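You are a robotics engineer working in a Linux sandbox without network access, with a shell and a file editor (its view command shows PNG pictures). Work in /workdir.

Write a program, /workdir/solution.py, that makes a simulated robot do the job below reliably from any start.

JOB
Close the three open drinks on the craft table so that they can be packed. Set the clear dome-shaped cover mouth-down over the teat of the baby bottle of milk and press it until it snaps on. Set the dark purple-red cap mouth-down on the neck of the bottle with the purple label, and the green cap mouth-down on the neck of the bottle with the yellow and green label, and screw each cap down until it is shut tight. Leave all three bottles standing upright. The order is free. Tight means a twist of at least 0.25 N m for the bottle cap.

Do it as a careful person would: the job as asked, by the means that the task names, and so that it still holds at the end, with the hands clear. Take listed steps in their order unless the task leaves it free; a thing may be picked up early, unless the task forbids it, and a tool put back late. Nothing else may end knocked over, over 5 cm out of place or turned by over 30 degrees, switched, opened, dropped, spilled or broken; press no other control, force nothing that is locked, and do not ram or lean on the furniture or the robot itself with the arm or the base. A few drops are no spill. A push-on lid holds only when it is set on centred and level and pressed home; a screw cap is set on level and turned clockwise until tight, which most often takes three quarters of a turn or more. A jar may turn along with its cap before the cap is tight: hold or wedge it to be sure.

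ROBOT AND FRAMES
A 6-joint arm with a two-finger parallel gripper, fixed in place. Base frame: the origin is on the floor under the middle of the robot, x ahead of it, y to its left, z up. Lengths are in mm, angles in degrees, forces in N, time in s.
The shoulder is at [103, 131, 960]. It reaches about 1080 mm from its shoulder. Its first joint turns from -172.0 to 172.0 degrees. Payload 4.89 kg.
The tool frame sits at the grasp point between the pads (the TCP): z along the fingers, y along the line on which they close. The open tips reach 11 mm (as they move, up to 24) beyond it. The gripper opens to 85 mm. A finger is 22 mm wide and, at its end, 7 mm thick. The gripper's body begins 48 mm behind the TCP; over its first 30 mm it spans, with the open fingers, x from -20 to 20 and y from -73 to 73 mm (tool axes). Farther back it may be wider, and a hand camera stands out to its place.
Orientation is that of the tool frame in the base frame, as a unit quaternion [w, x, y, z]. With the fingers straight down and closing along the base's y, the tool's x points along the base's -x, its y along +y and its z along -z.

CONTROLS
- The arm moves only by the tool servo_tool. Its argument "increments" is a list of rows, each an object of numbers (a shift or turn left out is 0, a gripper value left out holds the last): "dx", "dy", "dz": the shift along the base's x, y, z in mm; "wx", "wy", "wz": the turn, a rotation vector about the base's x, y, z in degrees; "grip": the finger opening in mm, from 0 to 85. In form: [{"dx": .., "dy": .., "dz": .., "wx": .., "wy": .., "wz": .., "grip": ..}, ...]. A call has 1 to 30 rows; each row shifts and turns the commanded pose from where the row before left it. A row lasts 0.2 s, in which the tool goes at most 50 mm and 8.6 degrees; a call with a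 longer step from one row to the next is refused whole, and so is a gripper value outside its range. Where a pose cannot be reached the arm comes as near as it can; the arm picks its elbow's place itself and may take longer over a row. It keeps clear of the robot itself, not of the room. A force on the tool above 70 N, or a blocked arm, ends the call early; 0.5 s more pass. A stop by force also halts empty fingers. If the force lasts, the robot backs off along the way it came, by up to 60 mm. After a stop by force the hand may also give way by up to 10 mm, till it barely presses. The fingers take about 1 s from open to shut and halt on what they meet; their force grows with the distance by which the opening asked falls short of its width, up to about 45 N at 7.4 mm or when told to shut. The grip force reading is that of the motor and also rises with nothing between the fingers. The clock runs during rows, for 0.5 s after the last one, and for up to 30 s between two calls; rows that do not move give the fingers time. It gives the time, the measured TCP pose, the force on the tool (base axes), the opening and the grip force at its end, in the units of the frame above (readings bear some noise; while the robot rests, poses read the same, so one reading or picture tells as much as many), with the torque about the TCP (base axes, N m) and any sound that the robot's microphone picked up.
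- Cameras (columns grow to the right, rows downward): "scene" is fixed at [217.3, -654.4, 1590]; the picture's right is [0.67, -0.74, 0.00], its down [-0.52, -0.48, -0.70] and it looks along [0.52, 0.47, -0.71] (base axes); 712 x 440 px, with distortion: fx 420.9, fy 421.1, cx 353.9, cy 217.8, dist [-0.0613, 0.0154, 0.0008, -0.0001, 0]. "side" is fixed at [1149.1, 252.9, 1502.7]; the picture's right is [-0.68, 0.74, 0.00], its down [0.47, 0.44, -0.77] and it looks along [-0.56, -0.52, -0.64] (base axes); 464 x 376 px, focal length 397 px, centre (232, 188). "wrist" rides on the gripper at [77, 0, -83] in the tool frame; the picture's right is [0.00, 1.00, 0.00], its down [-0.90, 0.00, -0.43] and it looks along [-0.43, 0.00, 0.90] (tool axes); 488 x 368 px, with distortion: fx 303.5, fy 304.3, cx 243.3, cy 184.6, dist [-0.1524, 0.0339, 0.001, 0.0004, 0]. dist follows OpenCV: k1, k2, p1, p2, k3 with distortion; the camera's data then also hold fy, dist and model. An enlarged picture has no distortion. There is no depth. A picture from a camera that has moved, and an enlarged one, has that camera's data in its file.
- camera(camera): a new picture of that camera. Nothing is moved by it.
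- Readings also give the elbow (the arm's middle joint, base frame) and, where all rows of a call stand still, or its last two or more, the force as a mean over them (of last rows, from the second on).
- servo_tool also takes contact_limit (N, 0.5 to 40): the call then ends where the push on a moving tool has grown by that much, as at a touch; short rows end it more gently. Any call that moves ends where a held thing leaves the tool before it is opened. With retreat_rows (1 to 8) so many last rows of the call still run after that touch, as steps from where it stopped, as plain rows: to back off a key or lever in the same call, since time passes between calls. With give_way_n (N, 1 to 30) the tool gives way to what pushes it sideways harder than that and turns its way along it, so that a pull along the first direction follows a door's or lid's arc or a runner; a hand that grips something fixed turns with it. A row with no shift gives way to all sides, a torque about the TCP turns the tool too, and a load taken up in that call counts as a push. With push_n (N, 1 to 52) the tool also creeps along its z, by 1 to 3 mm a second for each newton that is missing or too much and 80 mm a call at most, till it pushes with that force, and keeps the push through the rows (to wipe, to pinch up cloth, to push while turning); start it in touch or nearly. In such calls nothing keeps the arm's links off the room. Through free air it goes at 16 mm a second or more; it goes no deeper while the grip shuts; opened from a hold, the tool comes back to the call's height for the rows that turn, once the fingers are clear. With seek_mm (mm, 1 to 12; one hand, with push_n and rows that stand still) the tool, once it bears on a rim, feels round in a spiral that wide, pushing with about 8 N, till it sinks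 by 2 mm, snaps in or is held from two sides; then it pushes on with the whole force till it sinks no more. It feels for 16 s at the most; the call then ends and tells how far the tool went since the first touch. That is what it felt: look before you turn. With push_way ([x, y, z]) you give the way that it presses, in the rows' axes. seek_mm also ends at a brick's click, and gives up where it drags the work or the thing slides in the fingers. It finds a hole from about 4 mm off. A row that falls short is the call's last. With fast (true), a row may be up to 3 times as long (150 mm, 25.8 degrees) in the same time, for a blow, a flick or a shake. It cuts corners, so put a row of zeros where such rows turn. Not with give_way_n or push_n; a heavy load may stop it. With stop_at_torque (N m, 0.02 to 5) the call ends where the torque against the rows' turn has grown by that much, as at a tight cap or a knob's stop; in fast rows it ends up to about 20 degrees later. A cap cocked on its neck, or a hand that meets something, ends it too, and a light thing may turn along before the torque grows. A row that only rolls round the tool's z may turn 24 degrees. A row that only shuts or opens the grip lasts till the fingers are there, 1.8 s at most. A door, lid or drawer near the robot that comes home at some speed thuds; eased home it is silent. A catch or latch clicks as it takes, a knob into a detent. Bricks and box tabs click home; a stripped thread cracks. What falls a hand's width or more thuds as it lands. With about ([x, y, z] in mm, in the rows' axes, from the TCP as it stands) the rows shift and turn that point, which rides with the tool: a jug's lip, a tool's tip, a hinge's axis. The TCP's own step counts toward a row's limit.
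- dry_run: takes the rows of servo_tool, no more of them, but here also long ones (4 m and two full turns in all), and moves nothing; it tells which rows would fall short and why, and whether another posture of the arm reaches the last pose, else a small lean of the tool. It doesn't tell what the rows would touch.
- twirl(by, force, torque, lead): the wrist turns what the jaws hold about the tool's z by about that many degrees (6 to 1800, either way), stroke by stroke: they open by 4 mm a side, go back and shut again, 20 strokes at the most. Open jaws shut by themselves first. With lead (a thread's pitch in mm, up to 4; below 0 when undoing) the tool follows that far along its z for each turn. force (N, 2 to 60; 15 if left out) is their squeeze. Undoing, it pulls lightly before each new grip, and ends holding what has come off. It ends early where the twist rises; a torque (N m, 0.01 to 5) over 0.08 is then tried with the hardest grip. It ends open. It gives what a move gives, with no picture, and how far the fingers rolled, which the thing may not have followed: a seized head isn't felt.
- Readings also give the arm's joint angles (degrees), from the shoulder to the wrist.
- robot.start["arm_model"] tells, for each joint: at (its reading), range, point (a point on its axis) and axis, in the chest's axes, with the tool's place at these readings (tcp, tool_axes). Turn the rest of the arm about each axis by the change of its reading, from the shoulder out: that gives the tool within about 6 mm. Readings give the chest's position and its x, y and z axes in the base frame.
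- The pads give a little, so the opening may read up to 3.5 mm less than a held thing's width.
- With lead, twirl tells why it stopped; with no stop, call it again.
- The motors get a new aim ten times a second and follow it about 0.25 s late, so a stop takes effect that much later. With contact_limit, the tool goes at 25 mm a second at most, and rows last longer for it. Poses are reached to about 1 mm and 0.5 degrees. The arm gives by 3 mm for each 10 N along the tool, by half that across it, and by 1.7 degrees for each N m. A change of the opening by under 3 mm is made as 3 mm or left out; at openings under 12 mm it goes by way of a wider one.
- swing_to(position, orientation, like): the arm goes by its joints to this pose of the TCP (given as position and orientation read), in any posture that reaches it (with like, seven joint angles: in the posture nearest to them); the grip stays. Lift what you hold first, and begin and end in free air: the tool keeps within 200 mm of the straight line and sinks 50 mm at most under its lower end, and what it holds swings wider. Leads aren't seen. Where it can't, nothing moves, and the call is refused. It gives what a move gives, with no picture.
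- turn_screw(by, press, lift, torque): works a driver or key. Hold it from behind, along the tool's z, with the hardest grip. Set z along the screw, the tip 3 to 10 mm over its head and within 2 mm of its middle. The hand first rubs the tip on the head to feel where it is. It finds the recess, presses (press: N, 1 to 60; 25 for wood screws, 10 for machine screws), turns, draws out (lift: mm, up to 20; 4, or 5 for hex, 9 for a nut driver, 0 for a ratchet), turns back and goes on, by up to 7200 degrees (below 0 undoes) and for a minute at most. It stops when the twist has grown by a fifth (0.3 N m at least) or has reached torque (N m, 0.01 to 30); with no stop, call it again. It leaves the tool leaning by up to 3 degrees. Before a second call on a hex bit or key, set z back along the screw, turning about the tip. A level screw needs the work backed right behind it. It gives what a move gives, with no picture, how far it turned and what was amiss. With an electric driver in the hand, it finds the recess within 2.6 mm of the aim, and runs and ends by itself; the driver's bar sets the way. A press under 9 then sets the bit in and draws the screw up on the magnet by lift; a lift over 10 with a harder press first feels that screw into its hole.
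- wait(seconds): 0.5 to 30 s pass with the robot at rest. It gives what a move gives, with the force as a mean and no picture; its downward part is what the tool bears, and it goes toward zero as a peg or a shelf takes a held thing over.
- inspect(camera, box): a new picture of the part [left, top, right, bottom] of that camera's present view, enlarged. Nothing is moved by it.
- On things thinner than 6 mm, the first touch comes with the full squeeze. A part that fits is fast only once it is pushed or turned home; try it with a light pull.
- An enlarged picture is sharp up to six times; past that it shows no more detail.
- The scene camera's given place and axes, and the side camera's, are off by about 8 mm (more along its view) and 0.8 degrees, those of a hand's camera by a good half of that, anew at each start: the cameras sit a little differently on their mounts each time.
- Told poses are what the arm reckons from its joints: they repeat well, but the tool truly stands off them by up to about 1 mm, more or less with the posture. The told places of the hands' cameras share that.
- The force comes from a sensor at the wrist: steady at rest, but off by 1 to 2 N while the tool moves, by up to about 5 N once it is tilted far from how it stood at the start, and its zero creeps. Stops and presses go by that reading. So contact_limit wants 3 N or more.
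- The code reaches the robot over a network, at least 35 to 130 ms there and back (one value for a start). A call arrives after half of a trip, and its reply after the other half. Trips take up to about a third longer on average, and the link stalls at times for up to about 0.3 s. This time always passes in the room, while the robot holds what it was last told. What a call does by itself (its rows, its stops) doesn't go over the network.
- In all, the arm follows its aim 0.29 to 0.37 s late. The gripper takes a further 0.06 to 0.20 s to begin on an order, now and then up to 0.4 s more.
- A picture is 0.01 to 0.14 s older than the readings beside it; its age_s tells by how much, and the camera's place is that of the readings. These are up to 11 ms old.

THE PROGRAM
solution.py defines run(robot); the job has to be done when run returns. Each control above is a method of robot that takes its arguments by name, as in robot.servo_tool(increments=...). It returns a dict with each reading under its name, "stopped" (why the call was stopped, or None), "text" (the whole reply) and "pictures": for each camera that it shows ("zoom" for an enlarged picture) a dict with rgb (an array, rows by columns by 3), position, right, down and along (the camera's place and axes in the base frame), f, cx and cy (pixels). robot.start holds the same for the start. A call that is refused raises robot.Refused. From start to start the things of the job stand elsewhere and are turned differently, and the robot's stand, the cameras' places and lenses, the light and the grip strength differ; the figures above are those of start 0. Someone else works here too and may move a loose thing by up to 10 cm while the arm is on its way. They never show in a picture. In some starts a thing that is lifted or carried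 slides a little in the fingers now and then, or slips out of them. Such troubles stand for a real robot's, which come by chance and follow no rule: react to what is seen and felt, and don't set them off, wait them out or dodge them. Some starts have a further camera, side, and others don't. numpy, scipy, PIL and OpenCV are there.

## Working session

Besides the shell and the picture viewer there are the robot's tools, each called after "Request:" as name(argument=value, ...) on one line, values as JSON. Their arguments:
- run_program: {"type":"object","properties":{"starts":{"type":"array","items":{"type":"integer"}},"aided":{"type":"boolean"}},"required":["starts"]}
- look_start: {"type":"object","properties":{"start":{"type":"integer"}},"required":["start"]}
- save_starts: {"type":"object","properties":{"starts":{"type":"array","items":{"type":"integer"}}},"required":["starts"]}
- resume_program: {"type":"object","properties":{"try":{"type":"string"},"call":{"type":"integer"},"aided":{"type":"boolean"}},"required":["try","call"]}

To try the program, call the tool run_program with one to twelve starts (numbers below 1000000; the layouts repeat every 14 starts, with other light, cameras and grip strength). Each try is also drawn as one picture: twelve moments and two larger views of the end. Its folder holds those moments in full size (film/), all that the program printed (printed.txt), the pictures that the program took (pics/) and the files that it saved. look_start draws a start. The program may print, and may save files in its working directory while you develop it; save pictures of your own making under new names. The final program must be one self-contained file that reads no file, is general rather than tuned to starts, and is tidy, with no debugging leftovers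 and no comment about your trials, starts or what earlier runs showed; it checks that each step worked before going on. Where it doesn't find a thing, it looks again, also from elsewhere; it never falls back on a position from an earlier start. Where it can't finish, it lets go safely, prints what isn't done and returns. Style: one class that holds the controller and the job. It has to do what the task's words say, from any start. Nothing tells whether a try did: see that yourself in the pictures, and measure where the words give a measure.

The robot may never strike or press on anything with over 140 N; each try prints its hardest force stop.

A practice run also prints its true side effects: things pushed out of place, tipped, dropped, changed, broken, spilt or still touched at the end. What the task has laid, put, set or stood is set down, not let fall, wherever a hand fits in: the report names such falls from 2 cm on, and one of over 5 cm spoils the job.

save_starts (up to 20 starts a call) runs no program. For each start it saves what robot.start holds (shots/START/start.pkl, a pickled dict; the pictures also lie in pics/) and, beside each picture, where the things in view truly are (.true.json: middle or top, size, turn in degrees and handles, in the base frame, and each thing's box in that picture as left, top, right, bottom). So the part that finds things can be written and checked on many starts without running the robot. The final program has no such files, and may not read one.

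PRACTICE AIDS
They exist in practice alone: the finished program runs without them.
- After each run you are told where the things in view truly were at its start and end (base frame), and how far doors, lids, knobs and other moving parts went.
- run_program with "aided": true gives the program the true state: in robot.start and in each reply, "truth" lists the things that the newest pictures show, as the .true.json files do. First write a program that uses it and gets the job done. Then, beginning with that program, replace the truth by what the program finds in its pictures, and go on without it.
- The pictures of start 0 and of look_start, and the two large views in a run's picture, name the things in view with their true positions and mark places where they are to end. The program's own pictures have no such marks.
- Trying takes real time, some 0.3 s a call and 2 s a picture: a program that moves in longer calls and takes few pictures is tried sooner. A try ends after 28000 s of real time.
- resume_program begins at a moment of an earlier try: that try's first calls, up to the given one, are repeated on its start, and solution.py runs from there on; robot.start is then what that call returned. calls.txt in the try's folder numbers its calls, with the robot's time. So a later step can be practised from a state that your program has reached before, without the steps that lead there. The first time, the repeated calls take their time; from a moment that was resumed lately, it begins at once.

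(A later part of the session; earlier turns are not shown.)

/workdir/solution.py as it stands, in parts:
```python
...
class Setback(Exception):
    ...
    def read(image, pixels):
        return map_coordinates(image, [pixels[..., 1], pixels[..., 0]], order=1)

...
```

```bash
cd /workdir && sed -n 420,860p dev/core.py
```

```text
    cells, patterns = grid(centre, 330, step), [cloth_pattern(view) for view in views]
    values = np.r_[np.zeros(6), table]
    for reach in (16, 4, 3):
        tops, matches = [], []
        for view, pattern in zip(views, patterns):
            remount(view, values)
            top = top_down(view, pattern, cells, values[6])
            top[np.linalg.norm(cells - view.eye[:2], axis=-1) > 1.2 * (view.eye[2] - values[6]), 2] = 0
            tops.append((view, top[..., :2].copy(), cv2.blur(top[..., 2], (2 * half + 1,) * 2) > 0.995))
        lattice = range(half + reach, len(cells) - half - reach, half)
        for (view_a, top_a, usable_a), (view_b, top_b, usable_b) in itertools.combinations(tops, 2):
            spots = []
            for cell in itertools.product(lattice, lattice):
                if usable_a[cell] and usable_b[cell]:
                    shift = match_patch(top_a, top_b, *cell, half, reach)
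                    if shift is not None:
                        spots.append([cells[cell], cells[cell] + step * shift])
            if spots:
                points = at_height(spots, values[6])
                matches.append([(view, (points[:, side] - view.eye) @ view.axes)
                                for side, view in enumerate((view_a, view_b))])
        if len(matches) < len(views):
            raise Setback("the cloth's pattern does not match between the pictures")
        for loss in ("soft_l1", "cauchy"):
            values = least_squares(misfit, values, loss=loss, f_scale=0.4).x
    if np.median(abs(misfit(values))) > 1.0:
        raise Setback("the wrist camera could not be calibrated")
    return values[:6], values[6]


def reading_bias(views):
    """The level offset between the camera's told places and the tool's readings."""
    terms = np.vstack([np.hstack([view.told[1], np.eye(3)[:, :2]]) for view in views])
    gaps = np.concatenate([view.told[0] - view.tool for view in views])
    return np.r_[np.linalg.lstsq(terms, gaps, rcond=None)[0][3:], 0]


# ---------------------------------------------------------------- controller and job

class DrinkCloser:
    def __init__(self, robot):
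        self.robot = robot
        self.state = robot.start
        self.bias = np.zeros(3)
        self.aim = self.pose()
        self.mount = np.zeros(6)
        self.white = (0.0, 0.0)
        self.table = 750.0
        self.work_centre = None
        self.places = {}
        self.free_spots = []
        self.dismissed = []
        self.whole_view = None
        self.sounds = ""
        self.held = None
        self.astray = set()
        self.retaken = set()
        self.seated = set()
        self.done = set()

    # ------------------------------------------------------------ moving

    def pose(self):
        return (self.state["position"] + self.bias,
                Rotation.from_quat(np.roll(self.state["orientation"], -1)))

    def send(self, rows, **options):
        """Run rows and keep track of the commanded pose.  Gives the reason of a stop, or None."""
        self.state = self.robot.servo_tool(increments=rows, **options)
        self.sounds += str(self.state.get("heard") or "")
        position, rotation = self.aim
        for row in rows:
            position = position + [row.get(key, 0) for key in ("dx", "dy", "dz")]
            rotation = Rotation.from_rotvec([row.get(key, 0) for key in ("wx", "wy", "wz")],
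                                            degrees=True) * rotation
        loose = self.state["stopped"] or "push_n" in options
        self.aim = self.pose() if loose else (position, rotation)
        return self.state["stopped"]

    def glide(self, position, yaw, lean, step, **options):
        """One straight run to a pose, rolling the way that keeps the wrist within its range."""
        start, rotation = self.aim
        start_yaw, start_lean = yaw_and_lean(rotation)
        start_yaw = bearing(start) + wrap(start_yaw - bearing(start))
        yaw = bearing(position) + wrap(yaw - bearing(position))
        count = int(max(np.linalg.norm(position - start) / step,
                        np.hypot(yaw - start_yaw, lean - start_lean) / 7.5)) + 1
        rows = []
        for share in np.arange(1, count + 1) / count:
            turned = orient(start_yaw + share * (yaw - start_yaw), start_lean + share * (lean - start_lean))
            turn = (turned * rotation.inv()).as_rotvec(degrees=True)
            turn *= min(1, 8.5 / max(np.linalg.norm(turn), 1e-9))
            rotation = Rotation.from_rotvec(turn, degrees=True) * rotation
            rows.append(dict(zip(("dx", "dy", "dz", "wx", "wy", "wz"),
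                                 map(float, np.r_[(position - start) / count, turn]))))
        rows += [{}, {}]
        for first in range(0, len(rows), 30):
            stopped = self.send(rows[first:first + 30], **options)
            if stopped:
                return stopped
        return None

    def move(self, position, yaw, lean, step=40, **options):
        """Go to a pose through free air, and make sure that the tool and what it holds got there."""
        for _ in range(3):
            stopped = self.glide(position, yaw, lean, step, **options)
            self.check_hold()
            if stopped and "force" in stopped:
                raise Setback("the hand met something on its way")
            now, rotation = self.pose()
            if (np.linalg.norm(now - position) < 1.6
                    and (rotation * orient(yaw, lean).inv()).magnitude() < np.radians(1.2)):
                return
            self.aim = now, rotation
        raise Setback("the arm does not reach the pose it needs")

    def trim(self, position, tolerance=0.3):
        """Take out the last tenths of a millimetre sideways."""
        for _ in range(4):
            dx, dy = (position - self.pose()[0])[:2]
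            if np.hypot(dx, dy) < tolerance:
                return
            self.send([{"dx": float(dx), "dy": float(dy)}, {}])

    def rise(self):
        position, rotation = self.aim
        if position[2] < self.table + TRAVEL_HEIGHT - 2:
            self.move(at_height(position, self.table + TRAVEL_HEIGHT), *yaw_and_lean(rotation), step=25)

    def travel(self, position, yaw, lean):
        """Go up, across above the bottles and down to a pose."""
        self.rise()
        above = at_height(position, max(position[2], self.table + TRAVEL_HEIGHT))
        self.move(above, yaw, lean)
        if above[2] - position[2] > 1:
            self.move(position, yaw, lean, step=10, contact_limit=8)

    def grip(self, opening):
        self.send([{"grip": float(opening)}])
        self.send([{}, {}])

    def feel(self, count=4):
        """The force and the torque on the tool, as a mean over some readings."""
        readings = []
        for _ in range(count):
            self.send([{}, {}])
            readings.append(np.r_[self.state.get("mean force", self.state["ft_force"]), self.state["torque"]])
        return np.mean(readings, 0)

    def push(self, force, rows, **options):
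        return self.send(rows, push_n=force, push_way=[0, 0, -1], **options)

    def ease(self):
        self.push(1.5, [{}] * 8)

    # ------------------------------------------------------------ planning

    def clearance(self, position, rotation, hand, ignore):
        """The least gap between the arm and the things while it comes straight down to a pose."""
        corners = arm_line(position, rotation)
        if corners is None or arm_line(at_height(position, max(position[2], self.table + TRAVEL_HEIGHT)),
                                       rotation) is None:
            return -np.inf
        spine = np.vstack([np.linspace(a, b, 12) for a, b in zip(corners, corners[1:])])
        points = np.vstack([position + rotation.apply(hand), spine])
        radii = np.r_[np.zeros(len(hand)), np.full(len(spine), 42.0)]
        behind = np.r_[hand[:, 2] < -30, np.ones(len(spine), bool)]
        gap = (points[:, 2] - radii)[behind].min() - self.table - 5
        for name, place in self.places.items():
            if name not in ignore:
                distances = np.linalg.norm(points[:, :2] - place, axis=1)
                for radius, height in THINGS[name].bulk:
                    beside, over = distances - radius, points[:, 2] - self.table - height
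                    gaps = np.where(over > 0, np.hypot(np.maximum(beside, 0), over), beside)
                    gap = min(gap, (gaps - radii).min())
        return gap

    def stance(self, point, offset, opening, leans=LEANS, roll=0, ignore=()):
        """The pose that keeps best clear of the things and leans least.

        `offset` gives for a lean where the point is to lie in the tool frame; `roll` is the
        favoured yaw, counted from the arm's plane.
        """
        hand, best = hand_points(opening), None
        for lean in leans:
            if best and best.merit > 14 - 0.4 * lean:
                break
            for trial in range(-165, 166, 5):
                yaw = bearing(point) + trial
                position = point - orient(yaw, lean).apply(offset(lean))
                gap = self.clearance(position, orient(yaw, lean), hand, ignore)
                merit = min(gap, 14) - 0.4 * lean - 0.01 * abs(trial - roll)
                if gap > 1 and (best is None or merit > best.merit):
                    best = SimpleNamespace(position=position, yaw=yaw, lean=lean, gap=gap, merit=merit)
        return best

    @staticmethod
    def pad_middle(name):
        """The point of the tool frame at which the pads hold a cover."""
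        return np.array([0, 0, tip_reach(THINGS[name].width) - 6])

    def grasp_offset(self, name):
        """For a lean, where a cover's foot lies in the tool frame when it is gripped."""
        def offset(lean):
            slant = np.radians(lean)
            middle = self.pad_middle(name) + [0, 0, 11 * np.tan(slant)]
            height = THINGS[name].pad_gap + 6 * np.cos(slant)
            return middle + orient(0, lean).inv().apply(-height * UP)
        return offset

    # ------------------------------------------------------------ seeing

    def look(self, point=None, radius=40):
        """A wrist picture; with a point, an enlarged one of the room round it."""
        if point is None:
            picture = self.robot.camera(camera="wrist")["pictures"]["wrist"]
        else:
            picture = self.robot.inspect(camera="wrist", box=self.box_round(point, radius))["pictures"]["zoom"]
        view = make_view(picture, self.mount)
        position, rotation = self.pose()
        view.tool, view.tool_axes = position, rotation
        clear = view.clear.astype(np.uint8)
        for points in finger_blocks(self.state["width"]):
            hide(view, clear, position + rotation.apply(points))
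        margin = int(view.lens[0, 0] / 100) * 2 + 1
        view.clear = cv2.erode(clear, np.ones((margin, margin))) > 0
        if point is None:
            self.whole_view = view
        return view

    def box_round(self, point, radius):
        """The part of the wrist camera's present view that shows the room round a point."""
        view, (position, rotation) = self.whole_view, self.pose()
        point = view.tool + (view.tool_axes * rotation.inv()).apply(point - position)
        centre = project(view, [point])[0]
        size = view.rgb.shape[1::-1]
        half = np.array(size) / size[1] * view.lens[0, 0] * radius / np.linalg.norm(point - view.eye)
        half = np.minimum(half, np.array(size) / 2)
        centre = np.clip(centre, half, size - half)
        return [int(value) for value in np.r_[centre - half, centre + half]]

    def past_bottles(self, view):
        """The part of a picture in which no bottle hides the table."""
        clear = view.clear.astype(np.uint8)
        for bottle in set(BOTTLES) & set(self.places):
            bulk = THINGS[bottle].bulk
            hide(view, clear, at_height(self.places[bottle], self.table) + lathe(((bulk[0][0], 0),) + bulk, 24))
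        return clear > 0

    def find(self, name, views, centre, half):
        """Note the likeliest place of a thing on the table; False if no place is likely."""
        step = 4
        cells, total, labels, weight = grid(centre, half, step), 0.0, 0.0, 0.0
        for view in views:
            clear = view.clear if name in BOTTLES else self.past_bottles(view)
            score, label, shown = votes(view, clear, name, cells, step, self.table, self.white)
            total, labels, weight = total + score * shown, labels + label * shown, weight + shown
        scores = total / np.maximum(weight, 1) * weight / (weight + 0.3)
        scores *= 0.2 + 0.8 * np.minimum(labels / (0.25 * weight + 0.01), 1)
        scores[np.linalg.norm(cells - SHOULDER[:2], axis=-1) > SEARCH_RADIUS] = 0
        for other, place in self.dismissed:
            if other == name:
                scores[np.linalg.norm(cells - place, axis=-1) < 45] = 0
        best = np.unravel_index(scores.argmax(), scores.shape)
        self.note("find", name, cells[best], scores[best])
        if scores[best] > 0.25:
            self.places[name] = cells[best]
        return scores[best] > 0.25

    def hover(self, point, height, roll, lean=0):
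        """Go above a point, or as near to it as the arm reaches."""
        position, yaw = at_height(point, self.table + height), bearing(point) + roll
        inward = at_height(SHOULDER - position, 0)
        for share in np.arange(0, 0.7, 0.02):
            if arm_line(position + share * inward, orient(yaw, lean)):
                self.travel(position + share * inward, yaw, lean)
                return True
        return False

    def look_from(self, point, stands):
        """Pictures from above a point, for each height, roll and lean that the arm reaches."""
        return [self.look() for stand in stands if self.hover(point, *stand)]

    def table_in_reach(self):
        """The middle of the patterned cloth that the fixed camera sees within the arm's reach."""
        view = make_view(self.robot.camera(camera="scene")["pictures"]["scene"], np.zeros(6))
        cells = grid(SHOULDER, 900, 6)
        top = top_down(view, cloth_pattern(view), cells, self.table)
        detail = np.linalg.norm((top - cv2.GaussianBlur(top, (0, 0), 5))[..., :2], axis=-1)
        inside = cv2.blur(top[..., 2], (21, 21)) > 0.99
        radii = np.linalg.norm(cells - SHOULDER[:2], axis=-1)
        cloth = inside & (cv2.blur(detail, (11, 11)) > 0.04) & (radii > 400) & (radii < 900)
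        if cloth.sum() < 100:
            return self.pose()[0][:2]
        return cells[cloth].mean(0)

    def sweep(self, turns):
        """Pictures from high up, at turns of the arm away from the middle of the work."""
        x, y = self.work_centre - SHOULDER[:2]
        middle = np.degrees(np.arctan2(y, x))
        return [view for turn in turns
                for view in self.look_from(SHOULDER + 590 * heading(middle + turn), [(450, 13)])]

    def survey(self):
        """Calibrate the wrist camera on the cloth and find the things."""
        centre = self.work_centre = self.table_in_reach()
        views = self.sweep((33, 11, -11, -33))
        self.table = table_height(views, centre)
        views += self.look_from(centre, ((290, -140, 0), (380, -95, -25), (290, -50, 0), (310, 0, 15),
                                         (290, 40, 0), (380, 85, -25), (290, 130, 0)))
        self.mount, self.table = calibrate(views, centre, self.table)
        self.bias = self.bias + reading_bias(views)
        self.aim = self.pose()
        self.white = np.median([np.median(np.dstack(colours(view)[:2])[view.clear], 0) for view in views], 0)
        for name in BOTTLES + COVERS:
            if self.find(name, views, centre, 640) and name in COVERS:
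                self.free_spots.append(self.places[name])

    def search(self, name):
        """Look for a thing round where it last was, and then all over the table."""
        last = self.places.pop(name, None)
        if last is not None:
            views = self.look_from(last, [(400, roll, -12) for roll in (-110, 0, 110)])
            if views and self.find(name, views, last, 240):
                return
        views = self.sweep((55, 33, 11, -11, -33, -55))
        views += self.look_from(self.work_centre, [(400, -110), (400, 110)])
        if not self.find(name, views, self.work_centre, 700):
            raise Setback(f"the {TITLES[name]} is not to be found")

    def measure(self, name, span=12):
        """Take a thing's place from its outline in a new picture; False if it is not there."""
        shown, lift = name, 0.0
        for cover, bottle in JOBS:
            if name == bottle != "baby" and cover in self.seated:
                shown, lift = cover, THINGS[bottle].shut
        foot = at_height(self.places[name], self.table + lift)
        view = self.look(foot + THINGS[shown].mark * UP, 40 + span)
        foot, quality = fit_outline(view, shown, foot, self.white, span)
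        self.note("measure", name, foot, quality)
        if quality < (0.5 if name in BOTTLES else 0.62):
            return False
        if name in ("red", "green") and mouth_evidence(view, name, foot, np.eye(3), self.white) < -0.1:
            return False
        self.places[name] = foot[:2]
        return True

    def locate(self, bottle, roll=0):
        """Go over a bottle and measure where its top is.  Gives the yaw of that look."""
        misses = []
        for _ in range(6):
            if bottle not in self.places:
                self.search(bottle)
            place = self.places[bottle]
            mark = at_height(place, self.table + THINGS[bottle].mark)
            stance = self.stance(mark, lambda lean: [0, 0, 95 + lean / 2], self.state["width"], LEANS, roll)
            if stance:
                self.travel(stance.position, stance.yaw, stance.lean)
            if stance and self.measure(bottle, span=20):
                if np.linalg.norm(self.places[bottle] - place) < 12:
                    return stance.yaw
                continue
            if sum(np.linalg.norm(place - miss) < 30 for miss in misses) > 1:
                self.dismissed.append((bottle, place))
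            misses.append(place)
            roll = wrap(roll + 120)
            self.search(bottle)
        raise Setback(f"the top of the {TITLES[bottle]} does not show clearly")

    def locate_neighbours(self, name):
        for bottle in BOTTLES:
            if bottle in self.places and np.linalg.norm(self.places[bottle] - self.places[name]) < 280:
                self.locate(bottle)

    def study(self, name):
        """See from all sides how a cover lies.  Gives its middle and axis, or None if it is not there."""
        place, views = self.places[name], []
        for roll in (-135, -45, 45, 135):
            if self.hover(place - 80 * heading(bearing(place) + roll)[:2], TRAVEL_HEIGHT, roll):
                view = self.look(at_height(place, self.table + 15), 70)
                clear = self.past_bottles(view)
                if top_down(view, clear, grid(place, 20, 5), self.table + 15).mean() > 0.6:
                    view.clear = clear
                    views.append(view)
        if not views:
            return None
        middle, axis, score = posture(views, name, place, self.table, self.white)
        self.note("posture", name, middle, axis, score, len(views))
        return (middle, axis) if score > 0.38 else None

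    def note(self, *items):
        pass

    # ------------------------------------------------------------ holding

    def check_hold(self):
        if self.held and self.state["width"] < 0.55 * THINGS[self.held.name].width:
            name, self.held = self.held.name, None
            self.places[name] = self.pose()[0][:2]
            self.astray.add(name)
            self.seated.discard(name)
            raise Setback(f"the {TITLES[name]} slipped out of the fingers")

    def take(self, name, point):
        """Shut the fingers on a cover, and note where a point on its axis then lies in the tool frame."""
        self.grip(0)
        width = self.state["width"]
        if not 0.66 * THINGS[name].width < width < THINGS[name].width + 2.5:
            self.grip(THINGS[name].opening)
            raise Setback(f"the fingers did not get the {TITLES[name]} (opening {width:.0f} mm)")
        position, rotation = self.pose()
        offset = rotation.inv().apply(point - position) * [1, 0, 1]
        self.held = SimpleNamespace(name=name, offset=offset, lean=yaw_and_lean(self.aim[1])[1])
        self.places.pop(name, None)

    def held_point(self):
        position, rotation = self.pose()
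        return position + rotation.apply(self.held.offset)

    def track_held(self):
        """See whether the upright cover has slid in the fingers.  False if it is too far off to follow."""
        thing, rotation = THINGS[self.held.name], self.pose()[1]
        yaw, expected = yaw_and_lean(rotation)[0], self.held_point()
        axes = np.array([heading(yaw), heading(yaw + 90), UP])
        frame = axes.T * [1, min(1.0, self.state["width"] / thing.width), 1]
        view = self.look(expected + thing.mark * UP, thing.width + 4)
        foot, quality = fit_outline(view, self.held.name, expected, self.white, 8, frame, axes)
        slide = rotation.inv().apply(foot - expected) * [1, 0, 1]
        self.note("held", self.held.name, slide, quality, self.held.offset)
        if quality < 0.45:
            return False
        self.held.offset = self.held.offset + slide * (abs(slide) > thing.blur)
        return np.linalg.norm(slide) < 7.5

    def let_go(self):
        name, self.held = self.held.name, None
        self.grip(THINGS[name].opening)

    def pick(self, name, bottle):
        """Take a cover from the table, at a lean with which it can also be set on its bottle."""
        thing, offset = THINGS[name], self.grasp_offset(name)
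```

```bash
cd /workdir && sed -n 860,1300p dev/core.py; cat dev/tail.py dev/mk.sh
```

```text
        thing, offset = THINGS[name], self.grasp_offset(name)
        if name in self.places and name not in self.astray:
            self.locate_neighbours(name)
        for _ in range(4):
            if name in self.astray or name not in self.places:
                self.stand_up(name)
            planned, seat = self.places[name], at_height(self.places[bottle], self.table + THINGS[bottle].seat)
            leans = [lean for lean in LEANS if self.stance(seat, offset, thing.opening, [lean], 0, [bottle, name])]
            if not leans:
                raise Setback(f"the {TITLES[bottle]} is out of reach")
            stance = self.stance(at_height(planned, self.table), offset, thing.opening, leans, 0, [name])
            self.note("stance", name, stance)
            if stance is None:
                self.turn_over(name, at_height(planned, self.table + thing.mark), UP)
                continue
            yaw, lean = stance.yaw, stance.lean
            self.travel(at_height(stance.position, self.table + TRAVEL_HEIGHT), yaw, lean)
            if not self.measure(name):
                self.astray.add(name)
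            elif np.linalg.norm(self.places[name] - planned) < 3:
                break
        else:
            raise Setback(f"the {TITLES[name]} does not show clearly")
        for height in (45, 0):
            goal = at_height(self.places[name], self.table + height) - orient(yaw, lean).apply(offset(lean))
            self.move(at_height(goal, self.aim[0][2]), yaw, lean)
            self.move(goal, yaw, lean, step=5, contact_limit=6)
            if not self.measure(name, span=5):
                self.astray.add(name)
                raise Setback(f"the {TITLES[name]} is no longer under the hand")
        foot = at_height(self.places[name], self.table)
        self.trim(foot - orient(yaw, lean).apply(offset(lean)), 0.5)
        self.take(name, foot)
        self.rise()

    def free_stance(self, name, offset, lean):
        """A pose that has a point of the tool low over a free spot, and the hand on the robot's side of it."""
        hand, best = hand_points(THINGS[name].opening), None
        for first, second in itertools.combinations_with_replacement(self.free_spots, 2):
            spot = at_height((first + second) / 2, self.table + THINGS[name].width / 2 - 3)
            room = min([np.linalg.norm(spot[:2] - place) for other, place in self.places.items()
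                        if other != name] + [120])
            for roll in range(-160, 161, 20):
                yaw = bearing(spot) + roll
                position = spot - orient(yaw, lean).apply(offset)
                gap = self.clearance(position, orient(yaw, lean), hand, [name])
                merit = min(gap, 14) + room / 6 + 0.3 * lean * np.cos(np.radians(roll))
                if gap > 1 and room > 70 and (best is None or merit > best.merit):
                    best = SimpleNamespace(position=position, yaw=yaw, lean=lean, merit=merit)
        return best

    def put_down(self, lean):
        """Lower the held cover onto a free spot of the table till it touches, and let go."""
        name = self.held.name
        stance = self.free_stance(name, self.pad_middle(name), lean)
        if stance is None:
            raise Setback(f"there is no free spot for the {TITLES[name]}")
        self.travel(stance.position + 40 * UP, stance.yaw, lean)
        self.glide(stance.position - 16 * UP, stance.yaw, lean, 2.5, contact_limit=3)
        self.check_hold()
        self.places[name] = self.held_point()[:2]
        self.astray.add(name)
        self.let_go()
        self.rise()

    def turn_over(self, name, middle, axis):
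        """Take a cover across its width, tilt it toward upright and set it down on a free spot."""
        hand, offset = hand_points(THINGS[name].opening), self.pad_middle(name)
        end_leans = [lean for lean in (-56, -48, -24, 0, 16, 32, 42) if self.free_stance(name, offset, lean)]
        turns = range(0, 360, 15) if abs(axis[2]) > 0.9 else (0, 180, -12, 12, 168, 192)
        best = None
        for turn, lean in itertools.product(turns, range(-48, 41, 8)):
            yaw = np.degrees(np.arctan2(axis[1], axis[0])) + turn
            rotation = orient(yaw, lean)
            position = middle - rotation.apply(offset)
            position[2] = max(position[2], self.table + 2.5 - rotation.apply(hand)[:, 2].min())
            gap = self.clearance(position, rotation, hand, [name])
            for end_lean in end_leans if gap > 1 else []:
                upright = (orient(0, end_lean) * rotation.inv()).apply(axis)[2]
                tilt = np.degrees(np.arccos(np.clip(upright, -1, 1)))
                merit = min(gap, 14) - 0.4 * abs(lean) - tilt
                if best is None or merit > best.merit:
                    best = SimpleNamespace(position=position, yaw=yaw, lean=lean, end_lean=end_lean, merit=merit)
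        self.note("turn_over", best)
        if best is None:
            raise Setback(f"there is no room for the hand at the {TITLES[name]}")
        self.travel(best.position + 45 * UP, best.yaw, best.lean)
        self.move(best.position, best.yaw, best.lean, step=5, contact_limit=6)
        self.astray.add(name)
        self.take(name, middle)
        self.put_down(best.end_lean)

    def stand_up(self, name):
        """Find a cover that has fallen or was moved, and turn it mouth-down if it lies otherwise."""
        for _ in range(8):
            self.search(name)
            self.locate_neighbours(name)
            lie = self.study(name)
            if lie is None:
                self.dismissed.append((name, self.places[name]))
                continue
            middle, axis = lie
            self.places[name] = middle[:2]
            self.free_spots = self.free_spots or [middle[:2]]
            if axis[2] > 0.9:
                self.astray.discard(name)
                return
            self.turn_over(name, middle, axis)
        raise Setback(f"the {TITLES[name]} does not come to lie mouth-down")

    # ------------------------------------------------------------ closing

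    def set_on(self, bottle):
        """Lower the held cover onto its bottle, feeling for the middle if it lands on the rim."""
        name, lean, shape = self.held.name, self.held.lean, THINGS[bottle]
        depth = shape.rim - shape.seat
        for _ in range(3):
            yaw = self.locate(bottle, roll=0 if name == "dome" else 160)
            seat = at_height(self.places[bottle], self.table + shape.seat)
            stance = self.stance(seat, lambda _: self.held.offset, THINGS[name].opening, [lean],
                                 wrap(yaw - bearing(seat)), [bottle])
            if stance is None:
                raise Setback(f"there is no room for the hand at the {TITLES[bottle]}")
            yaw = stance.yaw
            self.move(at_height(stance.position, max(self.aim[0][2], stance.position[2] + 45)), yaw, lean)
            if not self.track_held() and name not in self.retaken:
                self.retaken.add(name)
                raise Setback(f"the {TITLES[name]} no longer sits right in the fingers")
            for _ in range(4):
                above = seat + (depth + 3) * UP - orient(yaw, lean).apply(self.held.offset)
                self.move(above, yaw, lean, step=4, contact_limit=4)
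                self.trim(above)
                zero = self.feel()
                touched = self.glide(self.aim[0] - (depth + 13) * UP, yaw, lean, 1.5, contact_limit=3)
                self.check_hold()
                self.note("peck", name, self.held_point() - seat, bool(touched))
                if touched and self.sits(bottle):
                    return
                if not touched or name == "dome":
                    break
                landed = self.held_point()
                seat = at_height(landed + self.way_off_rim(zero), seat[2])
                if self.sits(bottle):
                    return
                self.move(self.pose()[0] + 4 * UP, yaw, lean, step=4)
        raise Setback(f"the {TITLES[name]} does not go onto the {TITLES[bottle]}")

    def sits(self, bottle):
        """Whether the held cover, which bears on its bottle, has gone down over the rim."""
        shape = THINGS[bottle]
        if abs(self.held_point()[2] - self.table - shape.seat) > 2.5:
            self.track_held()
        if self.held_point()[2] - self.table > shape.seat + 6:
            return False
        self.seated.add(self.held.name)
        return True

    def way_off_rim(self, zero):
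        """Press lightly; the cover bears on the side toward which it has to move."""
        self.push(9, [{}] * 6)
        fx, fy, fz, tx, ty, _ = self.feel() - zero
        arm = self.held_point() - self.pose()[0]
        self.ease()
        bearing_point = np.array([arm[2] * fx - 1000 * ty, 1000 * tx + arm[2] * fy, 0]) / max(fz, 1)
        way = bearing_point - at_height(arm, 0)
        self.note("way", way, fz)
        return way / max(np.linalg.norm(way), 1e-6)

    def press_home(self):
        """Press the seated dome till it snaps."""
        for force in (12, 20, 28, 36, 44):
            self.push(force, [{}] * 7)
            self.note("press", force, self.state["position"], self.state["ft_force"], self.state.get("heard"))
            if "snap" in self.sounds:
                break
        self.ease()
        if "snap" not in self.sounds:
            self.seated.discard("dome")
            raise Setback("the clear cover does not snap on")
        self.done.add("dome")
        self.let_go()

    def stroke(self, foot, name):
        """The least lean, and the yaws from and to, of the longest turn that the arm has room for."""
        offset, hand = self.grasp_offset(name), hand_points(THINGS[name].opening)
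        for lean in LEANS:
            yaws = bearing(foot) + np.arange(165, -166, -5)
            fits = [self.clearance(foot - orient(yaw, lean).apply(offset(lean)), orient(yaw, lean), hand,
                                   [dict(JOBS)[name]]) > 3 for yaw in yaws]
            runs = [[yaw for yaw, _ in run] for fit, run
                    in itertools.groupby(zip(yaws, fits), lambda pair: pair[1]) if fit]
            longest = max(runs, key=len, default=[])
            if len(longest) > 12:
                return lean, longest[0], longest[-1]
        raise Setback(f"the arm has no room to turn the {TITLES[name]}")

    def sight_capped(self, name, bottle):
        """Take a bottle's place from the cap on it.  Gives the place of the cap's foot."""
        foot = at_height(self.places[bottle], self.table + THINGS[bottle].shut + 2)
        foot, quality = fit_outline(self.look(foot + 8 * UP, 35), name, foot, self.white, 8, free=np.eye(3))
        self.note("regrip", foot, quality)
        if quality < 0.5:
            raise Setback(f"the {TITLES[name]} does not show on its bottle")
        self.places[bottle] = foot[:2]
        return foot

    def regrip(self, name, bottle):
        """Take the cap on its neck anew, centred and with the wrist wound back.  Gives the room to turn."""
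        foot = at_height(self.places[bottle], self.table + THINGS[bottle].seat)
        lean, yaw, last_yaw = self.stroke(foot, name)
        offset = orient(yaw, lean).apply(self.grasp_offset(name)(lean))
        self.travel(foot - offset + 25 * UP, yaw, lean)
        for _ in range(2):
            foot = self.sight_capped(name, bottle)
            self.move(foot - offset, yaw, lean, step=4, contact_limit=4)
        self.trim(foot - offset)
        zero = self.feel()
        self.take(name, foot)
        return yaw - last_yaw, zero

    def turn(self, angle, zero, force=None, **options):
        """Turn clockwise about the cap's axis, and yield to the side load that rocks the bottle.

        Gives the twist at the end, or None if the turn was stopped.
        """
        count = max(2, int(np.ceil(angle / 8)))
        dx, dy = np.clip(0.25 * (self.state["ft_force"] - zero[:3])[:2], -1, 1) / count
        rows = [{"dx": float(dx), "dy": float(dy), "wz": -angle / count}] * count
        if self.held:
            options["about"] = [float(value) for value in self.held_point() - self.pose()[0]]
        stopped = self.push(force, rows, **options) if force else self.send(rows, **options)
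        self.check_hold()
        self.note("turn", angle, force, self.pose()[0], np.array(self.state["ft_force"]) - zero[:3],
                  self.state["torque"][2] - zero[5], self.state["width"], stopped and stopped[:50])
        return None if stopped else self.state["torque"][2] - zero[5]

    def run_down(self, room, zero):
        """Turn the gripped cap till the twist rises.  Gives the room left to turn."""
        self.push(18, [{}] * 4)
        while room > 1:
            yaw = yaw_and_lean(self.pose()[1])[0]
            twist = self.turn(min(room, 40), zero, 18, stop_at_torque=0.11)
            if twist is None or twist > 0.12:
                return room - wrap(yaw - yaw_and_lean(self.pose()[1])[0])
            room -= min(room, 40)
        return None

    def wring(self, zero, force=None):
        """Turn in small steps till the twist is ample or grows no more.  Gives the twist reached."""
        twists, level = [0.0], self.pose()[0][2]
        while len(twists) < 8 and self.pose()[0][2] > level - 2.5:
            twists.append(self.turn(5, zero, force) or 0.0)
            if min(twists[-2:]) > TWIST_AIM or (len(twists) > 4 and max(twists[-2:]) < max(twists[:-2]) + 0.01):
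                break
        return max(np.convolve(twists, [0.5, 0.5]))

    def tighten_by_grip(self, zero):
        """Tighten the gripped cap, pressing the bottle on the table as hard as the grip bears."""
        force = min(0.95 * self.state["finger_force"], 48)
        for share in (0.6, 1, 1):
            self.turn(0, zero, share * force)
        return self.wring(zero, force)

    def draw_nearer(self, bottle):
        """Move a far bottle a little by its cap, so that the hand can stand upright on top of it."""
        top = at_height(self.places[bottle], self.table + THINGS[bottle].shut + CAP[-1][1])
        inward = at_height(SHOULDER - top, 0) / np.linalg.norm((SHOULDER - top)[:2])
        others = [place for name, place in self.places.items() if name != bottle]
        shifts = [shift for shift in range(0, 41, 5)
                  if all(np.linalg.norm((top + shift * inward)[:2] - place) > 70 for place in others)
                  and self.stroke(top + shift * inward, self.held.name)[0] == 0]
        if not shifts or shifts[0] == 0:
            return
        start, shift = self.pose()[0], shifts[0] * inward
        yaw, lean = yaw_and_lean(self.aim[1])
        self.move(start + 5 * UP, yaw, lean, step=2)
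        self.move(start + 5 * UP + shift, yaw, lean, step=4, contact_limit=8)
        self.glide(start - 8 * UP + shift, yaw, lean, 1.5, contact_limit=6)
        self.places[bottle] = self.held_point()[:2]

    def tighten_by_tips(self, name, bottle):
        """Tighten with the shut fingertips pressed on the cap's top, which holds the bottle best."""
        top = at_height(self.places[bottle], self.table + THINGS[bottle].shut + CAP[-1][1])
        lean, yaw, last_yaw = self.stroke(top, name)
        if lean:
            return 0.0
        goal, yaw = top + tip_reach(0) * UP, min(yaw, last_yaw + 120)
        self.travel(goal + 25 * UP, yaw, 0)
        self.sight_capped(name, bottle)
        goal = at_height(self.places[bottle], goal[2])
        self.grip(0)
        self.move(goal + 6 * UP, yaw, 0, step=4, contact_limit=4)
        self.trim(goal)
        zero = self.feel()
        self.glide(at_height(self.aim[0], goal[2] - 4), yaw, 0, 1.5, contact_limit=3)
        self.note("top", self.pose()[0] - goal)
        for force in (20, 36, 50, 50):
            self.turn(0, zero, force)
        for _ in range(4):
            lack = HOLD_DOWN - (self.state["ft_force"][2] - zero[2])
            if lack < 1.5 or self.state["width"] > 3:
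                break
            self.send([{"dz": -float(min(0.4 * lack, 2))}])
            self.turn(0, zero)
        twist = self.wring(zero) if self.state["width"] < 3 else 0.0
        self.ease()
        self.move(goal + 25 * UP, *yaw_and_lean(self.aim[1]), step=8)
        self.grip(THINGS[name].opening)
        return twist

    def screw(self, name, bottle):
        """Run the cap down stroke by stroke, and tighten it."""
        for _ in range(8):
            if self.held:
                self.let_go()
            room, zero = self.regrip(name, bottle)
            room = self.run_down(room, zero)
            twist = self.tighten_by_grip(zero) if room is not None and room > 40 else 0.0
            self.ease()
            by_tips = room is not None and twist < TWIST_AIM and (twist > 0.15 or room <= 40)
            if by_tips and twist < TIGHT:
                self.draw_nearer(bottle)
            self.let_go()
            if by_tips:
                twist = max(twist, self.tighten_by_tips(name, bottle))
            if twist > TIGHT:
                if self.sight_capped(name, bottle)[2] > self.table + THINGS[bottle].shut + 3:
                    raise Setback(f"the {TITLES[name]} binds before it is down")
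                print(f"The {TITLES[name]} is tight: {twist:.2f} N m.")
                self.done.add(name)
                return
        raise Setback(f"the {TITLES[name]} does not get tight")

    # ------------------------------------------------------------ the job

    def close(self, name, bottle):
        self.rise()
        self.grip(THINGS[name].opening)
        self.locate(bottle)
        if name not in self.seated:
            self.sounds = ""
            self.pick(name, bottle)
            self.set_on(bottle)
        if name == "dome":
            self.press_home()
        else:
            self.screw(name, bottle)
        self.rise()

    def get_clear(self):
        """Leave what the hand holds in a safe place and go up."""
        self.aim = self.pose()
        if self.held and self.held.name in self.seated:
            self.ease()
            self.let_go()
        elif self.held:
            self.put_down(self.held.lean)
        self.rise()

    def attempt(self, step, *arguments):
        """Run a step; after a setback, say so and get clear.  Gives whether the step worked."""
        for action in (lambda: step(*arguments), self.get_clear, self.get_clear):
            try:
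                action()
                return action != self.get_clear
            except (Setback, ValueError, self.robot.Refused) as setback:
                print(f"Setback: {setback}.")
        return False

    def run(self):
        if any(self.attempt(self.survey) for _ in range(2)):
            for name, bottle in JOBS * 2:
                for _ in range(3):
                    if name not in self.done and not self.held:
                        self.dismissed.clear()
                        self.attempt(self.close, name, bottle)
        for name, bottle in JOBS:
            if name not in self.done:
                print(f"Not done: the {TITLES[name]} is not fast on the {TITLES[bottle]}.")
            elif not self.attempt(self.locate, bottle):
                print(f"Not done: the {TITLES[bottle]} is closed but is not seen to stand upright.")
        self.attempt(self.get_clear)


def run(robot):
    DrinkCloser(robot).run()


import pickle, traceback
class Spy:
    def __init__(s,robot):
        s.r=robot; s.start=robot.start; s.Refused=robot.Refused; s.n=0; s.f=open('calls.log','w'); s.truth=None
    def __getattr__(s,k):
        def call(**a):
            r=getattr(s.r,k)(**a); s.n+=1
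            if r.get('truth') is not None: s.truth=r['truth']
            rows=a.get('increments',[])
            tot={q:round(sum(x.get(q,0) for x in rows),2) for q in ('dx','dy','dz','wx','wy','wz')}
            g=[x['grip'] for x in rows if 'grip' in x]
            print(s.n,k,len(rows),{q:v for q,v in tot.items() if v},g or '',{q:v for q,v in a.items() if q not in('increments','push_way','about')},'->',
                  *[r.get(q) for q in('clock','position','ft_force','torque','width','finger_force')],r.get('mean force',''),r.get('heard',''),(r.get('stopped') or '')[:70],file=s.f,flush=True)
            return r
        return call
class Dev(DrinkCloser):
    def __init__(s,robot):
        super().__init__(Spy(robot)); s.shots=[]
    def note(s,*items):
        f=lambda x: np.round(np.asarray(x,float),2).tolist() if isinstance(x,(np.ndarray,float,np.floating)) else ({k:f(v) for k,v in vars(x).items()} if isinstance(x,SimpleNamespace) else x)
        print(f"[{s.state['clock']:.0f} c{s.robot.n} #{len(s.shots)-1}]",*map(f,items))
    def look(s,*a,**k):
        v=super().look(*a,**k)
        s.shots.append(dict(view={k:x for k,x in vars(v).items() if k!='tool_axes'},pos=s.state['position'],ori=s.state['orientation'],width=s.state['width'],t=s.state['clock'],truth=s.robot.truth,
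                            held=s.held and dict(vars(s.held))))
        return v
    def tr(s,*names):
        s.robot.camera(camera='wrist')
        s.note('   truth',[(t['name'],t['centre'],t.get('tilt'),t.get('foot_top_z')) for t in s.robot.truth if any(n in t['name'] for n in names)])
    def survey(s):
        super().survey(); s.note('survey',s.bias,s.work_centre,s.mount,s.table,np.array(s.white),{k:np.round(v).tolist() for k,v in s.places.items()})
    def send(s,rows,**o):
        r=super().send(rows,**o)
        if s.state.get('heard') or (r and 'as much as was asked' not in r and 'torque grew' not in r): s.note('EVENT',s.state.get('heard'),r and r[:60],s.state['position'],s.state['width'])
        return r
    def take(s,name,foot):
        super().take(name,foot); s.note('take',name,s.state['width'],s.state['finger_force'],s.held.offset,s.held.lean)
    def track_held(s):
        r=super().track_held()
        p,R=s.pose()
        for t in s.robot.truth or []:
            if ('cap' in t['name'] or 'cover' in t['name']) and np.linalg.norm(np.array(t['centre'])-p)<50:
                s.note('   in-hand truth',R.inv().apply(np.array(t['centre'])-p),t.get('tilt'),t.get('yaw'),round(yaw_and_lean(R)[0]))
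        return r
    def dump(d):
        pickle.dump(dict(shots=d.shots,white=d.white,table=d.table,mount=d.mount),open('dev.pkl','wb'))
def run(robot):
    d=Dev(robot)
    import io,contextlib
    buf=io.StringIO()
    with contextlib.redirect_stdout(buf):
        try: d.run()
        except Exception: print(traceback.format_exc())
    open('log.txt','w').write(buf.getvalue())
    d.dump()
    print(*[l[:110] for l in buf.getvalue().splitlines() if not l.startswith('[')][-9:],sep='\n')
    print('RESULT',sorted(d.done),d.state['clock'])
cat /workdir/dev/core.py /workdir/dev/tail.py > /workdir/solution.py
```

```bash
cd /workdir && sh dev/mk.sh && python -c "import ast;ast.parse(open('solution.py').read())" && wc -l solution.py
```

```text
1304 solution.py
```

Request:
run_program(starts=[112,113,114,115,116,117,118,119,120,121,122,123])

```text
start 112: the program ran to its end; ended at 593 s after 370 calls; force stops 0; side effects: none; picture: runs/032_start112/film.png
truly, at the start (base frame, mm): teat ring middle [955.0, -64.0, 898.0], turned -115.0 degrees; cherry soda bottle middle [856.0, -280.0, 856.0], turned 19.0 degrees; cola bottle middle [693.0, -490.0, 856.0], turned 36.0 degrees; bottle cap middle [516.0, -445.0, 758.0], turned -45.0 degrees
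truly, at the end (base frame, mm): teat ring middle [956.0, -65.0, 898.0], turned -115.0 degrees; cherry soda bottle middle [851.0, -280.0, 856.0], turned -35.0 degrees; cola bottle middle [693.0, -487.0, 856.0], turned -14.0 degrees; bottle cap middle [693.0, -487.0, 956.0], turned 2.0 degrees; bottle cap middle [851.0, -280.0, 957.0], turned 7.0 degrees; flip-spout lid middle [901.0, -828.0, 971.0], turned -23.0 degrees; flip spout middle [898.0, -859.0, 1002.0], turned to 108.0 degrees (shut 0.0, open 108.0)
truly, parts that move: sunglasses right arm turns from 0 (shut) to 76 (open) degrees: -0 at the start, -0 to -0 on the way, -0 at the end; flip spout turns from 0 (shut) to 108 (open) degrees: 108 at the start, 108 to 108 on the way, 108 at the end
Setback: the clear cover no longer sits right in the fingers.
The purple-red cap is tight: 0.36 N m.
The green cap is tight: 0.38 N m.
RESULT ['dome', 'green', 'red'] 592.5

start 113: the program ran to its end; ended at 545 s after 365 calls; force stops 0; side effects: none; picture: runs/032_start113/film.png
truly, at the start (base frame, mm): teat ring middle [816.0, -34.0, 898.0], turned -170.0 degrees; cherry soda bottle middle [517.0, -378.0, 856.0], turned -128.0 degrees; cola bottle middle [668.0, -334.0, 856.0], turned -147.0 degrees
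truly, at the end (base frame, mm): teat ring middle [816.0, -34.0, 898.0], turned -170.0 degrees; cherry soda bottle middle [516.0, -376.0, 856.0], turned 167.0 degrees; cola bottle middle [666.0, -334.0, 856.0], turned 175.0 degrees; bottle cap middle [666.0, -334.0, 956.0], turned 53.0 degrees; bottle cap middle [516.0, -376.0, 957.0], turned 93.0 degrees; teat cover middle [816.0, -34.0, 916.0], turned -35.0 degrees; baby bottle middle [816.0, -34.0, 817.0], turned -170.0 degrees
truly, parts that move: sunglasses right arm turns from 0 (shut) to 76 (open) degrees: -0 at the start, -0 to -0 on the way, -0 at the end
The purple-red cap is tight: 0.36 N m.
The green cap is tight: 0.36 N m.
RESULT ['dome', 'green', 'red'] 545.0

start 114: the program ran to its end; ended at 532 s after 355 calls; force stops 0; side effects: none; picture: runs/032_start114/film.png
truly, at the start (base frame, mm): teat ring middle [836.0, -236.0, 898.0], turned -66.0 degrees; cherry soda bottle middle [605.0, -423.0, 856.0], turned 134.0 degrees; cola bottle middle [375.0, -420.0, 856.0], turned -139.0 degrees; bottle cap middle [481.0, -410.0, 758.0], turned -45.0 degrees; bottle cap middle [622.0, -268.0, 758.0], turned -45.0 degrees
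truly, at the end (base frame, mm): teat ring middle [836.0, -236.0, 898.0], turned -66.0 degrees; cherry soda bottle middle [603.0, -424.0, 856.0], turned 85.0 degrees; cola bottle middle [376.0, -421.0, 856.0], turned 175.0 degrees; bottle cap middle [376.0, -421.0, 956.0], turned -24.0 degrees; bottle cap middle [603.0, -424.0, 957.0], turned -6.0 degrees
The purple-red cap is tight: 0.33 N m.
The green cap is tight: 0.32 N m.
RESULT ['dome', 'green', 'red'] 531.3

start 115: the program ran to its end; ended at 524 s after 347 calls; force stops 0; side effects: none; picture: runs/032_start115/film.png
truly, at the start (base frame, mm): teat ring middle [709.0, -233.0, 898.0], turned -161.0 degrees; cherry soda bottle middle [668.0, -150.0, 856.0], turned -48.0 degrees; cola bottle middle [719.0, -432.0, 856.0], turned -45.0 degrees; teat cover middle [728.0, -92.0, 769.0], turned -45.0 degrees
truly, at the end (base frame, mm): teat ring middle [709.0, -233.0, 898.0], turned -161.0 degrees; cherry soda bottle middle [665.0, -150.0, 856.0], turned -77.0 degrees; cola bottle middle [720.0, -430.0, 856.0], turned -64.0 degrees; bottle cap middle [720.0, -430.0, 956.0], turned 40.0 degrees; teat cover middle [709.0, -233.0, 916.0], turned 13.0 degrees; bottle cap middle [665.0, -150.0, 957.0], turned 35.0 degrees; baby bottle middle [709.0, -233.0, 817.0], turned -161.0 degrees
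truly, parts that move: speckled pencil box lid turns from 0 (shut) to 115 (open) degrees: -0 at the start, -0 to -0 on the way, -0 at the end
The purple-red cap is tight: 0.32 N m.
The green cap is tight: 0.36 N m.
RESULT ['dome', 'green', 'red'] 524.1

start 116: the program ran to its end; ended at 685 s after 400 calls; force stops 0; side effects: none; picture: runs/032_start116/film.png
truly, at the start (base frame, mm): teat ring middle [812.0, -8.0, 898.0], turned 160.0 degrees; cherry soda bottle middle [658.0, -279.0, 856.0], turned 10.0 degrees; cola bottle middle [636.0, -494.0, 856.0], turned -96.0 degrees; bottle cap middle [410.0, -410.0, 758.0], turned -45.0 degrees; bottle cap middle [552.0, -269.0, 758.0], turned -45.0 degrees
truly, at the end (base frame, mm): teat ring middle [812.0, -9.0, 898.0], turned 160.0 degrees; cherry soda bottle middle [660.0, -280.0, 856.0], turned -39.0 degrees; cola bottle middle [636.0, -494.0, 856.0], turned -108.0 degrees; bottle cap middle [636.0, -494.0, 956.0], turned 44.0 degrees; bottle cap middle [660.0, -280.0, 957.0], turned 11.0 degrees; frosted water bottle middle [793.0, -804.0, 861.0], turned -23.0 degrees; yarn bundle middle [723.0, -839.0, 766.0], turned -65.0 degrees
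truly, parts that move: sunglasses right arm turns from 0 (shut) to 76 (open) degrees: -0 at the start, -0 to -0 on the way, -0 at the end; speckled pencil box lid turns from 0 (shut) to 115 (open) degrees: -0 at the start, -0 to -0 on the way, -0 at the end
Setback: the clear cover no longer sits right in the fingers.
The purple-red cap is tight: 0.33 N m.
The green cap is tight: 0.33 N m.
RESULT ['dome', 'green', 'red'] 685.0

start 117: the program ran to its end; ended at 503 s after 347 calls; force stops 0; side effects: none; picture: runs/032_start117/film.png
truly, at the start (base frame, mm): teat ring middle [759.0, -14.0, 898.0], turned -174.0 degrees; cherry soda bottle middle [697.0, -144.0, 856.0], turned -4.0 degrees; cola bottle middle [806.0, -418.0, 856.0], turned -62.0 degrees; bottle cap middle [516.0, -375.0, 758.0], turned -45.0 degrees; bottle cap middle [658.0, -233.0, 758.0], turned -45.0 degrees
truly, at the end (base frame, mm): teat ring middle [759.0, -14.0, 898.0], turned -174.0 degrees; cherry soda bottle middle [696.0, -140.0, 856.0], turned -74.0 degrees; cola bottle middle [806.0, -414.0, 856.0], turned -98.0 degrees; bottle cap middle [806.0, -414.0, 956.0], turned -50.0 degrees; bottle cap middle [696.0, -140.0, 957.0], turned 25.0 degrees; teat cover middle [759.0, -14.0, 916.0], turned -36.0 degrees; frosted water bottle middle [899.0, -768.0, 861.0], turned -23.0 degrees
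The purple-red cap is tight: 0.38 N m.
The green cap is tight: 0.38 N m.
RESULT ['dome', 'green', 'red'] 502.8

start 118: the program ran to its end; ended at 520 s after 347 calls; force stops 0; side effects: none; picture: runs/032_start118/film.png
truly, at the start (base frame, mm): teat ring middle [943.0, -59.0, 898.0], turned 127.0 degrees; cherry soda bottle middle [688.0, -214.0, 856.0], turned -178.0 degrees; cola bottle middle [615.0, -459.0, 856.0], turned 152.0 degrees; teat cover middle [799.0, -162.0, 769.0], turned -45.0 degrees
truly, at the end (base frame, mm): teat ring middle [943.0, -59.0, 898.0], turned 127.0 degrees; cherry soda bottle middle [687.0, -214.0, 856.0], turned 124.0 degrees; cola bottle middle [615.0, -458.0, 856.0], turned 107.0 degrees; bottle cap middle [615.0, -458.0, 956.0], turned 0.0 degrees; bottle cap middle [687.0, -214.0, 957.0], turned 28.0 degrees
truly, parts that move: sunglasses right arm turns from 0 (shut) to 76 (open) degrees: -0 at the start, -0 to -0 on the way, -0 at the end
The purple-red cap is tight: 0.36 N m.
The green cap is tight: 0.35 N m.
RESULT ['dome', 'green', 'red'] 520.0

start 119: the program ran to its end; ended at 553 s after 345 calls; force stops 0; side effects: none; picture: runs/032_start119/film.png
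truly, at the start (base frame, mm): teat ring middle [926.0, -142.0, 898.0], turned 18.0 degrees; cherry soda bottle middle [687.0, -288.0, 856.0], turned -136.0 degrees; cola bottle middle [449.0, -506.0, 856.0], turned 46.0 degrees
truly, at the end (base frame, mm): teat ring middle [926.0, -142.0, 898.0], turned 18.0 degrees; cherry soda bottle middle [690.0, -286.0, 856.0], turned 170.0 degrees; cola bottle middle [452.0, -503.0, 856.0], turned 13.0 degrees; bottle cap middle [452.0, -503.0, 956.0], turned 9.0 degrees; bottle cap middle [690.0, -286.0, 957.0], turned 0.0 degrees
truly, parts that move: sunglasses right arm turns from 0 (shut) to 76 (open) degrees: -0 at the start, -0 to -0 on the way, -0 at the end
The purple-red cap is tight: 0.37 N m.
The green cap is tight: 0.37 N m.
RESULT ['dome', 'green', 'red'] 552.6

start 120: the program ran to its end; ended at 545 s after 353 calls; force stops 0; side effects: none; picture: runs/032_start120/film.png
truly, at the start (base frame, mm): teat ring middle [828.0, -287.0, 898.0], turned -52.0 degrees; cherry soda bottle middle [777.0, -409.0, 856.0], turned 81.0 degrees; cola bottle middle [609.0, -433.0, 856.0], turned 47.0 degrees
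truly, at the end (base frame, mm): teat ring middle [828.0, -288.0, 898.0], turned -52.0 degrees; cherry soda bottle middle [777.0, -410.0, 856.0], turned 20.0 degrees; cola bottle middle [609.0, -435.0, 856.0], turned -7.0 degrees; bottle cap middle [609.0, -435.0, 956.0], turned -3.0 degrees; bottle cap middle [777.0, -410.0, 957.0], turned -10.0 degrees; teat cover middle [828.0, -288.0, 916.0], turned -53.0 degrees; baby bottle middle [828.0, -288.0, 817.0], turned -52.0 degrees
truly, parts that move: flip spout turns from 0 (shut) to 108 (open) degrees: 108 at the start, 108 to 108 on the way, 108 at the end
The purple-red cap is tight: 0.38 N m.
The green cap is tight: 0.35 N m.
RESULT ['dome', 'green', 'red'] 545.1

start 121: the program ran to its end; ended at 515 s after 355 calls; force stops 0; side effects: none; picture: runs/032_start121/film.png
truly, at the start (base frame, mm): teat ring middle [709.0, -350.0, 898.0], turned -149.0 degrees; cherry soda bottle middle [653.0, -250.0, 856.0], turned 174.0 degrees; cola bottle middle [502.0, -498.0, 856.0], turned -135.0 degrees
truly, at the end (base frame, mm): teat ring middle [708.0, -351.0, 898.0], turned -149.0 degrees; cherry soda bottle middle [652.0, -249.0, 856.0], turned 115.0 degrees; cola bottle middle [503.0, -500.0, 856.0], turned -161.0 degrees; bottle cap middle [503.0, -500.0, 956.0], turned -5.0 degrees; teat cover middle [708.0, -351.0, 916.0], turned -73.0 degrees; bottle cap middle [652.0, -249.0, 957.0], turned -36.0 degrees; baby bottle middle [708.0, -351.0, 817.0], turned -149.0 degrees
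The purple-red cap is tight: 0.38 N m.
The green cap is tight: 0.38 N m.
RESULT ['dome', 'green', 'red'] 515.3

start 122: the program ran to its end; ended at 555 s after 364 calls; force stops 0; side effects: none; picture: runs/032_start122/film.png
truly, at the start (base frame, mm): teat ring middle [868.0, -289.0, 898.0], turned -124.0 degrees; cherry soda bottle middle [685.0, -496.0, 856.0], turned -143.0 degrees; cola bottle middle [570.0, -621.0, 856.0], turned -24.0 degrees; teat cover middle [764.0, -127.0, 769.0], turned -45.0 degrees
truly, at the end (base frame, mm): teat ring middle [869.0, -288.0, 898.0], turned -124.0 degrees; cherry soda bottle middle [685.0, -495.0, 856.0], turned 160.0 degrees; cola bottle middle [569.0, -621.0, 856.0], turned -36.0 degrees; bottle cap middle [569.0, -621.0, 956.0], turned 28.0 degrees; bottle cap middle [685.0, -495.0, 957.0], turned -16.0 degrees; flip-spout lid middle [865.0, -793.0, 971.0], turned -23.0 degrees; flip spout middle [862.0, -824.0, 1002.0], turned to 108.0 degrees (shut 0.0, open 108.0); speckled pencil box lid middle [721.0, -864.0, 773.0], turned to -0.0 degrees (shut 0.0, open 115.0); frosted water bottle middle [863.0, -804.0, 861.0], turned -23.0 degrees; speckled pencil box middle [723.0, -864.0, 761.0], turned -83.0 degrees; yarn bundle middle [794.0, -839.0, 766.0], turned -65.0 degrees
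truly, parts that move: flip spout turns from 0 (shut) to 108 (open) degrees: 108 at the start, 108 to 108 on the way, 108 at the end; speckled pencil box lid turns from 0 (shut) to 115 (open) degrees: -0 at the start, -0 to -0 on the way, -0 at the end
The purple-red cap is tight: 0.40 N m.
The green cap is tight: 0.36 N m.
RESULT ['dome', 'green', 'red'] 555.1

start 123: the program ran to its end; ended at 542 s after 359 calls; force stops 0; side effects: none; picture: runs/032_start123/film.png
truly, at the start (base frame, mm): teat ring middle [733.0, -202.0, 898.0], turned -113.0 degrees; cherry soda bottle middle [511.0, -273.0, 856.0], turned -18.0 degrees; cola bottle middle [527.0, -498.0, 856.0], turned 0.0 degrees
truly, at the end (base frame, mm): teat ring middle [733.0, -202.0, 898.0], turned -113.0 degrees; cherry soda bottle middle [507.0, -268.0, 856.0], turned -36.0 degrees; cola bottle middle [526.0, -498.0, 856.0], turned -5.0 degrees; bottle cap middle [526.0, -498.0, 956.0], turned 7.0 degrees; bottle cap middle [507.0, -268.0, 957.0], turned 28.0 degrees; teat cover middle [733.0, -202.0, 916.0], turned -5.0 degrees; baby bottle middle [733.0, -202.0, 817.0], turned -113.0 degrees
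The purple-red cap is tight: 0.37 N m.
The green cap is tight: 0.35 N m.
RESULT ['dome', 'green', 'red'] 541.9
```

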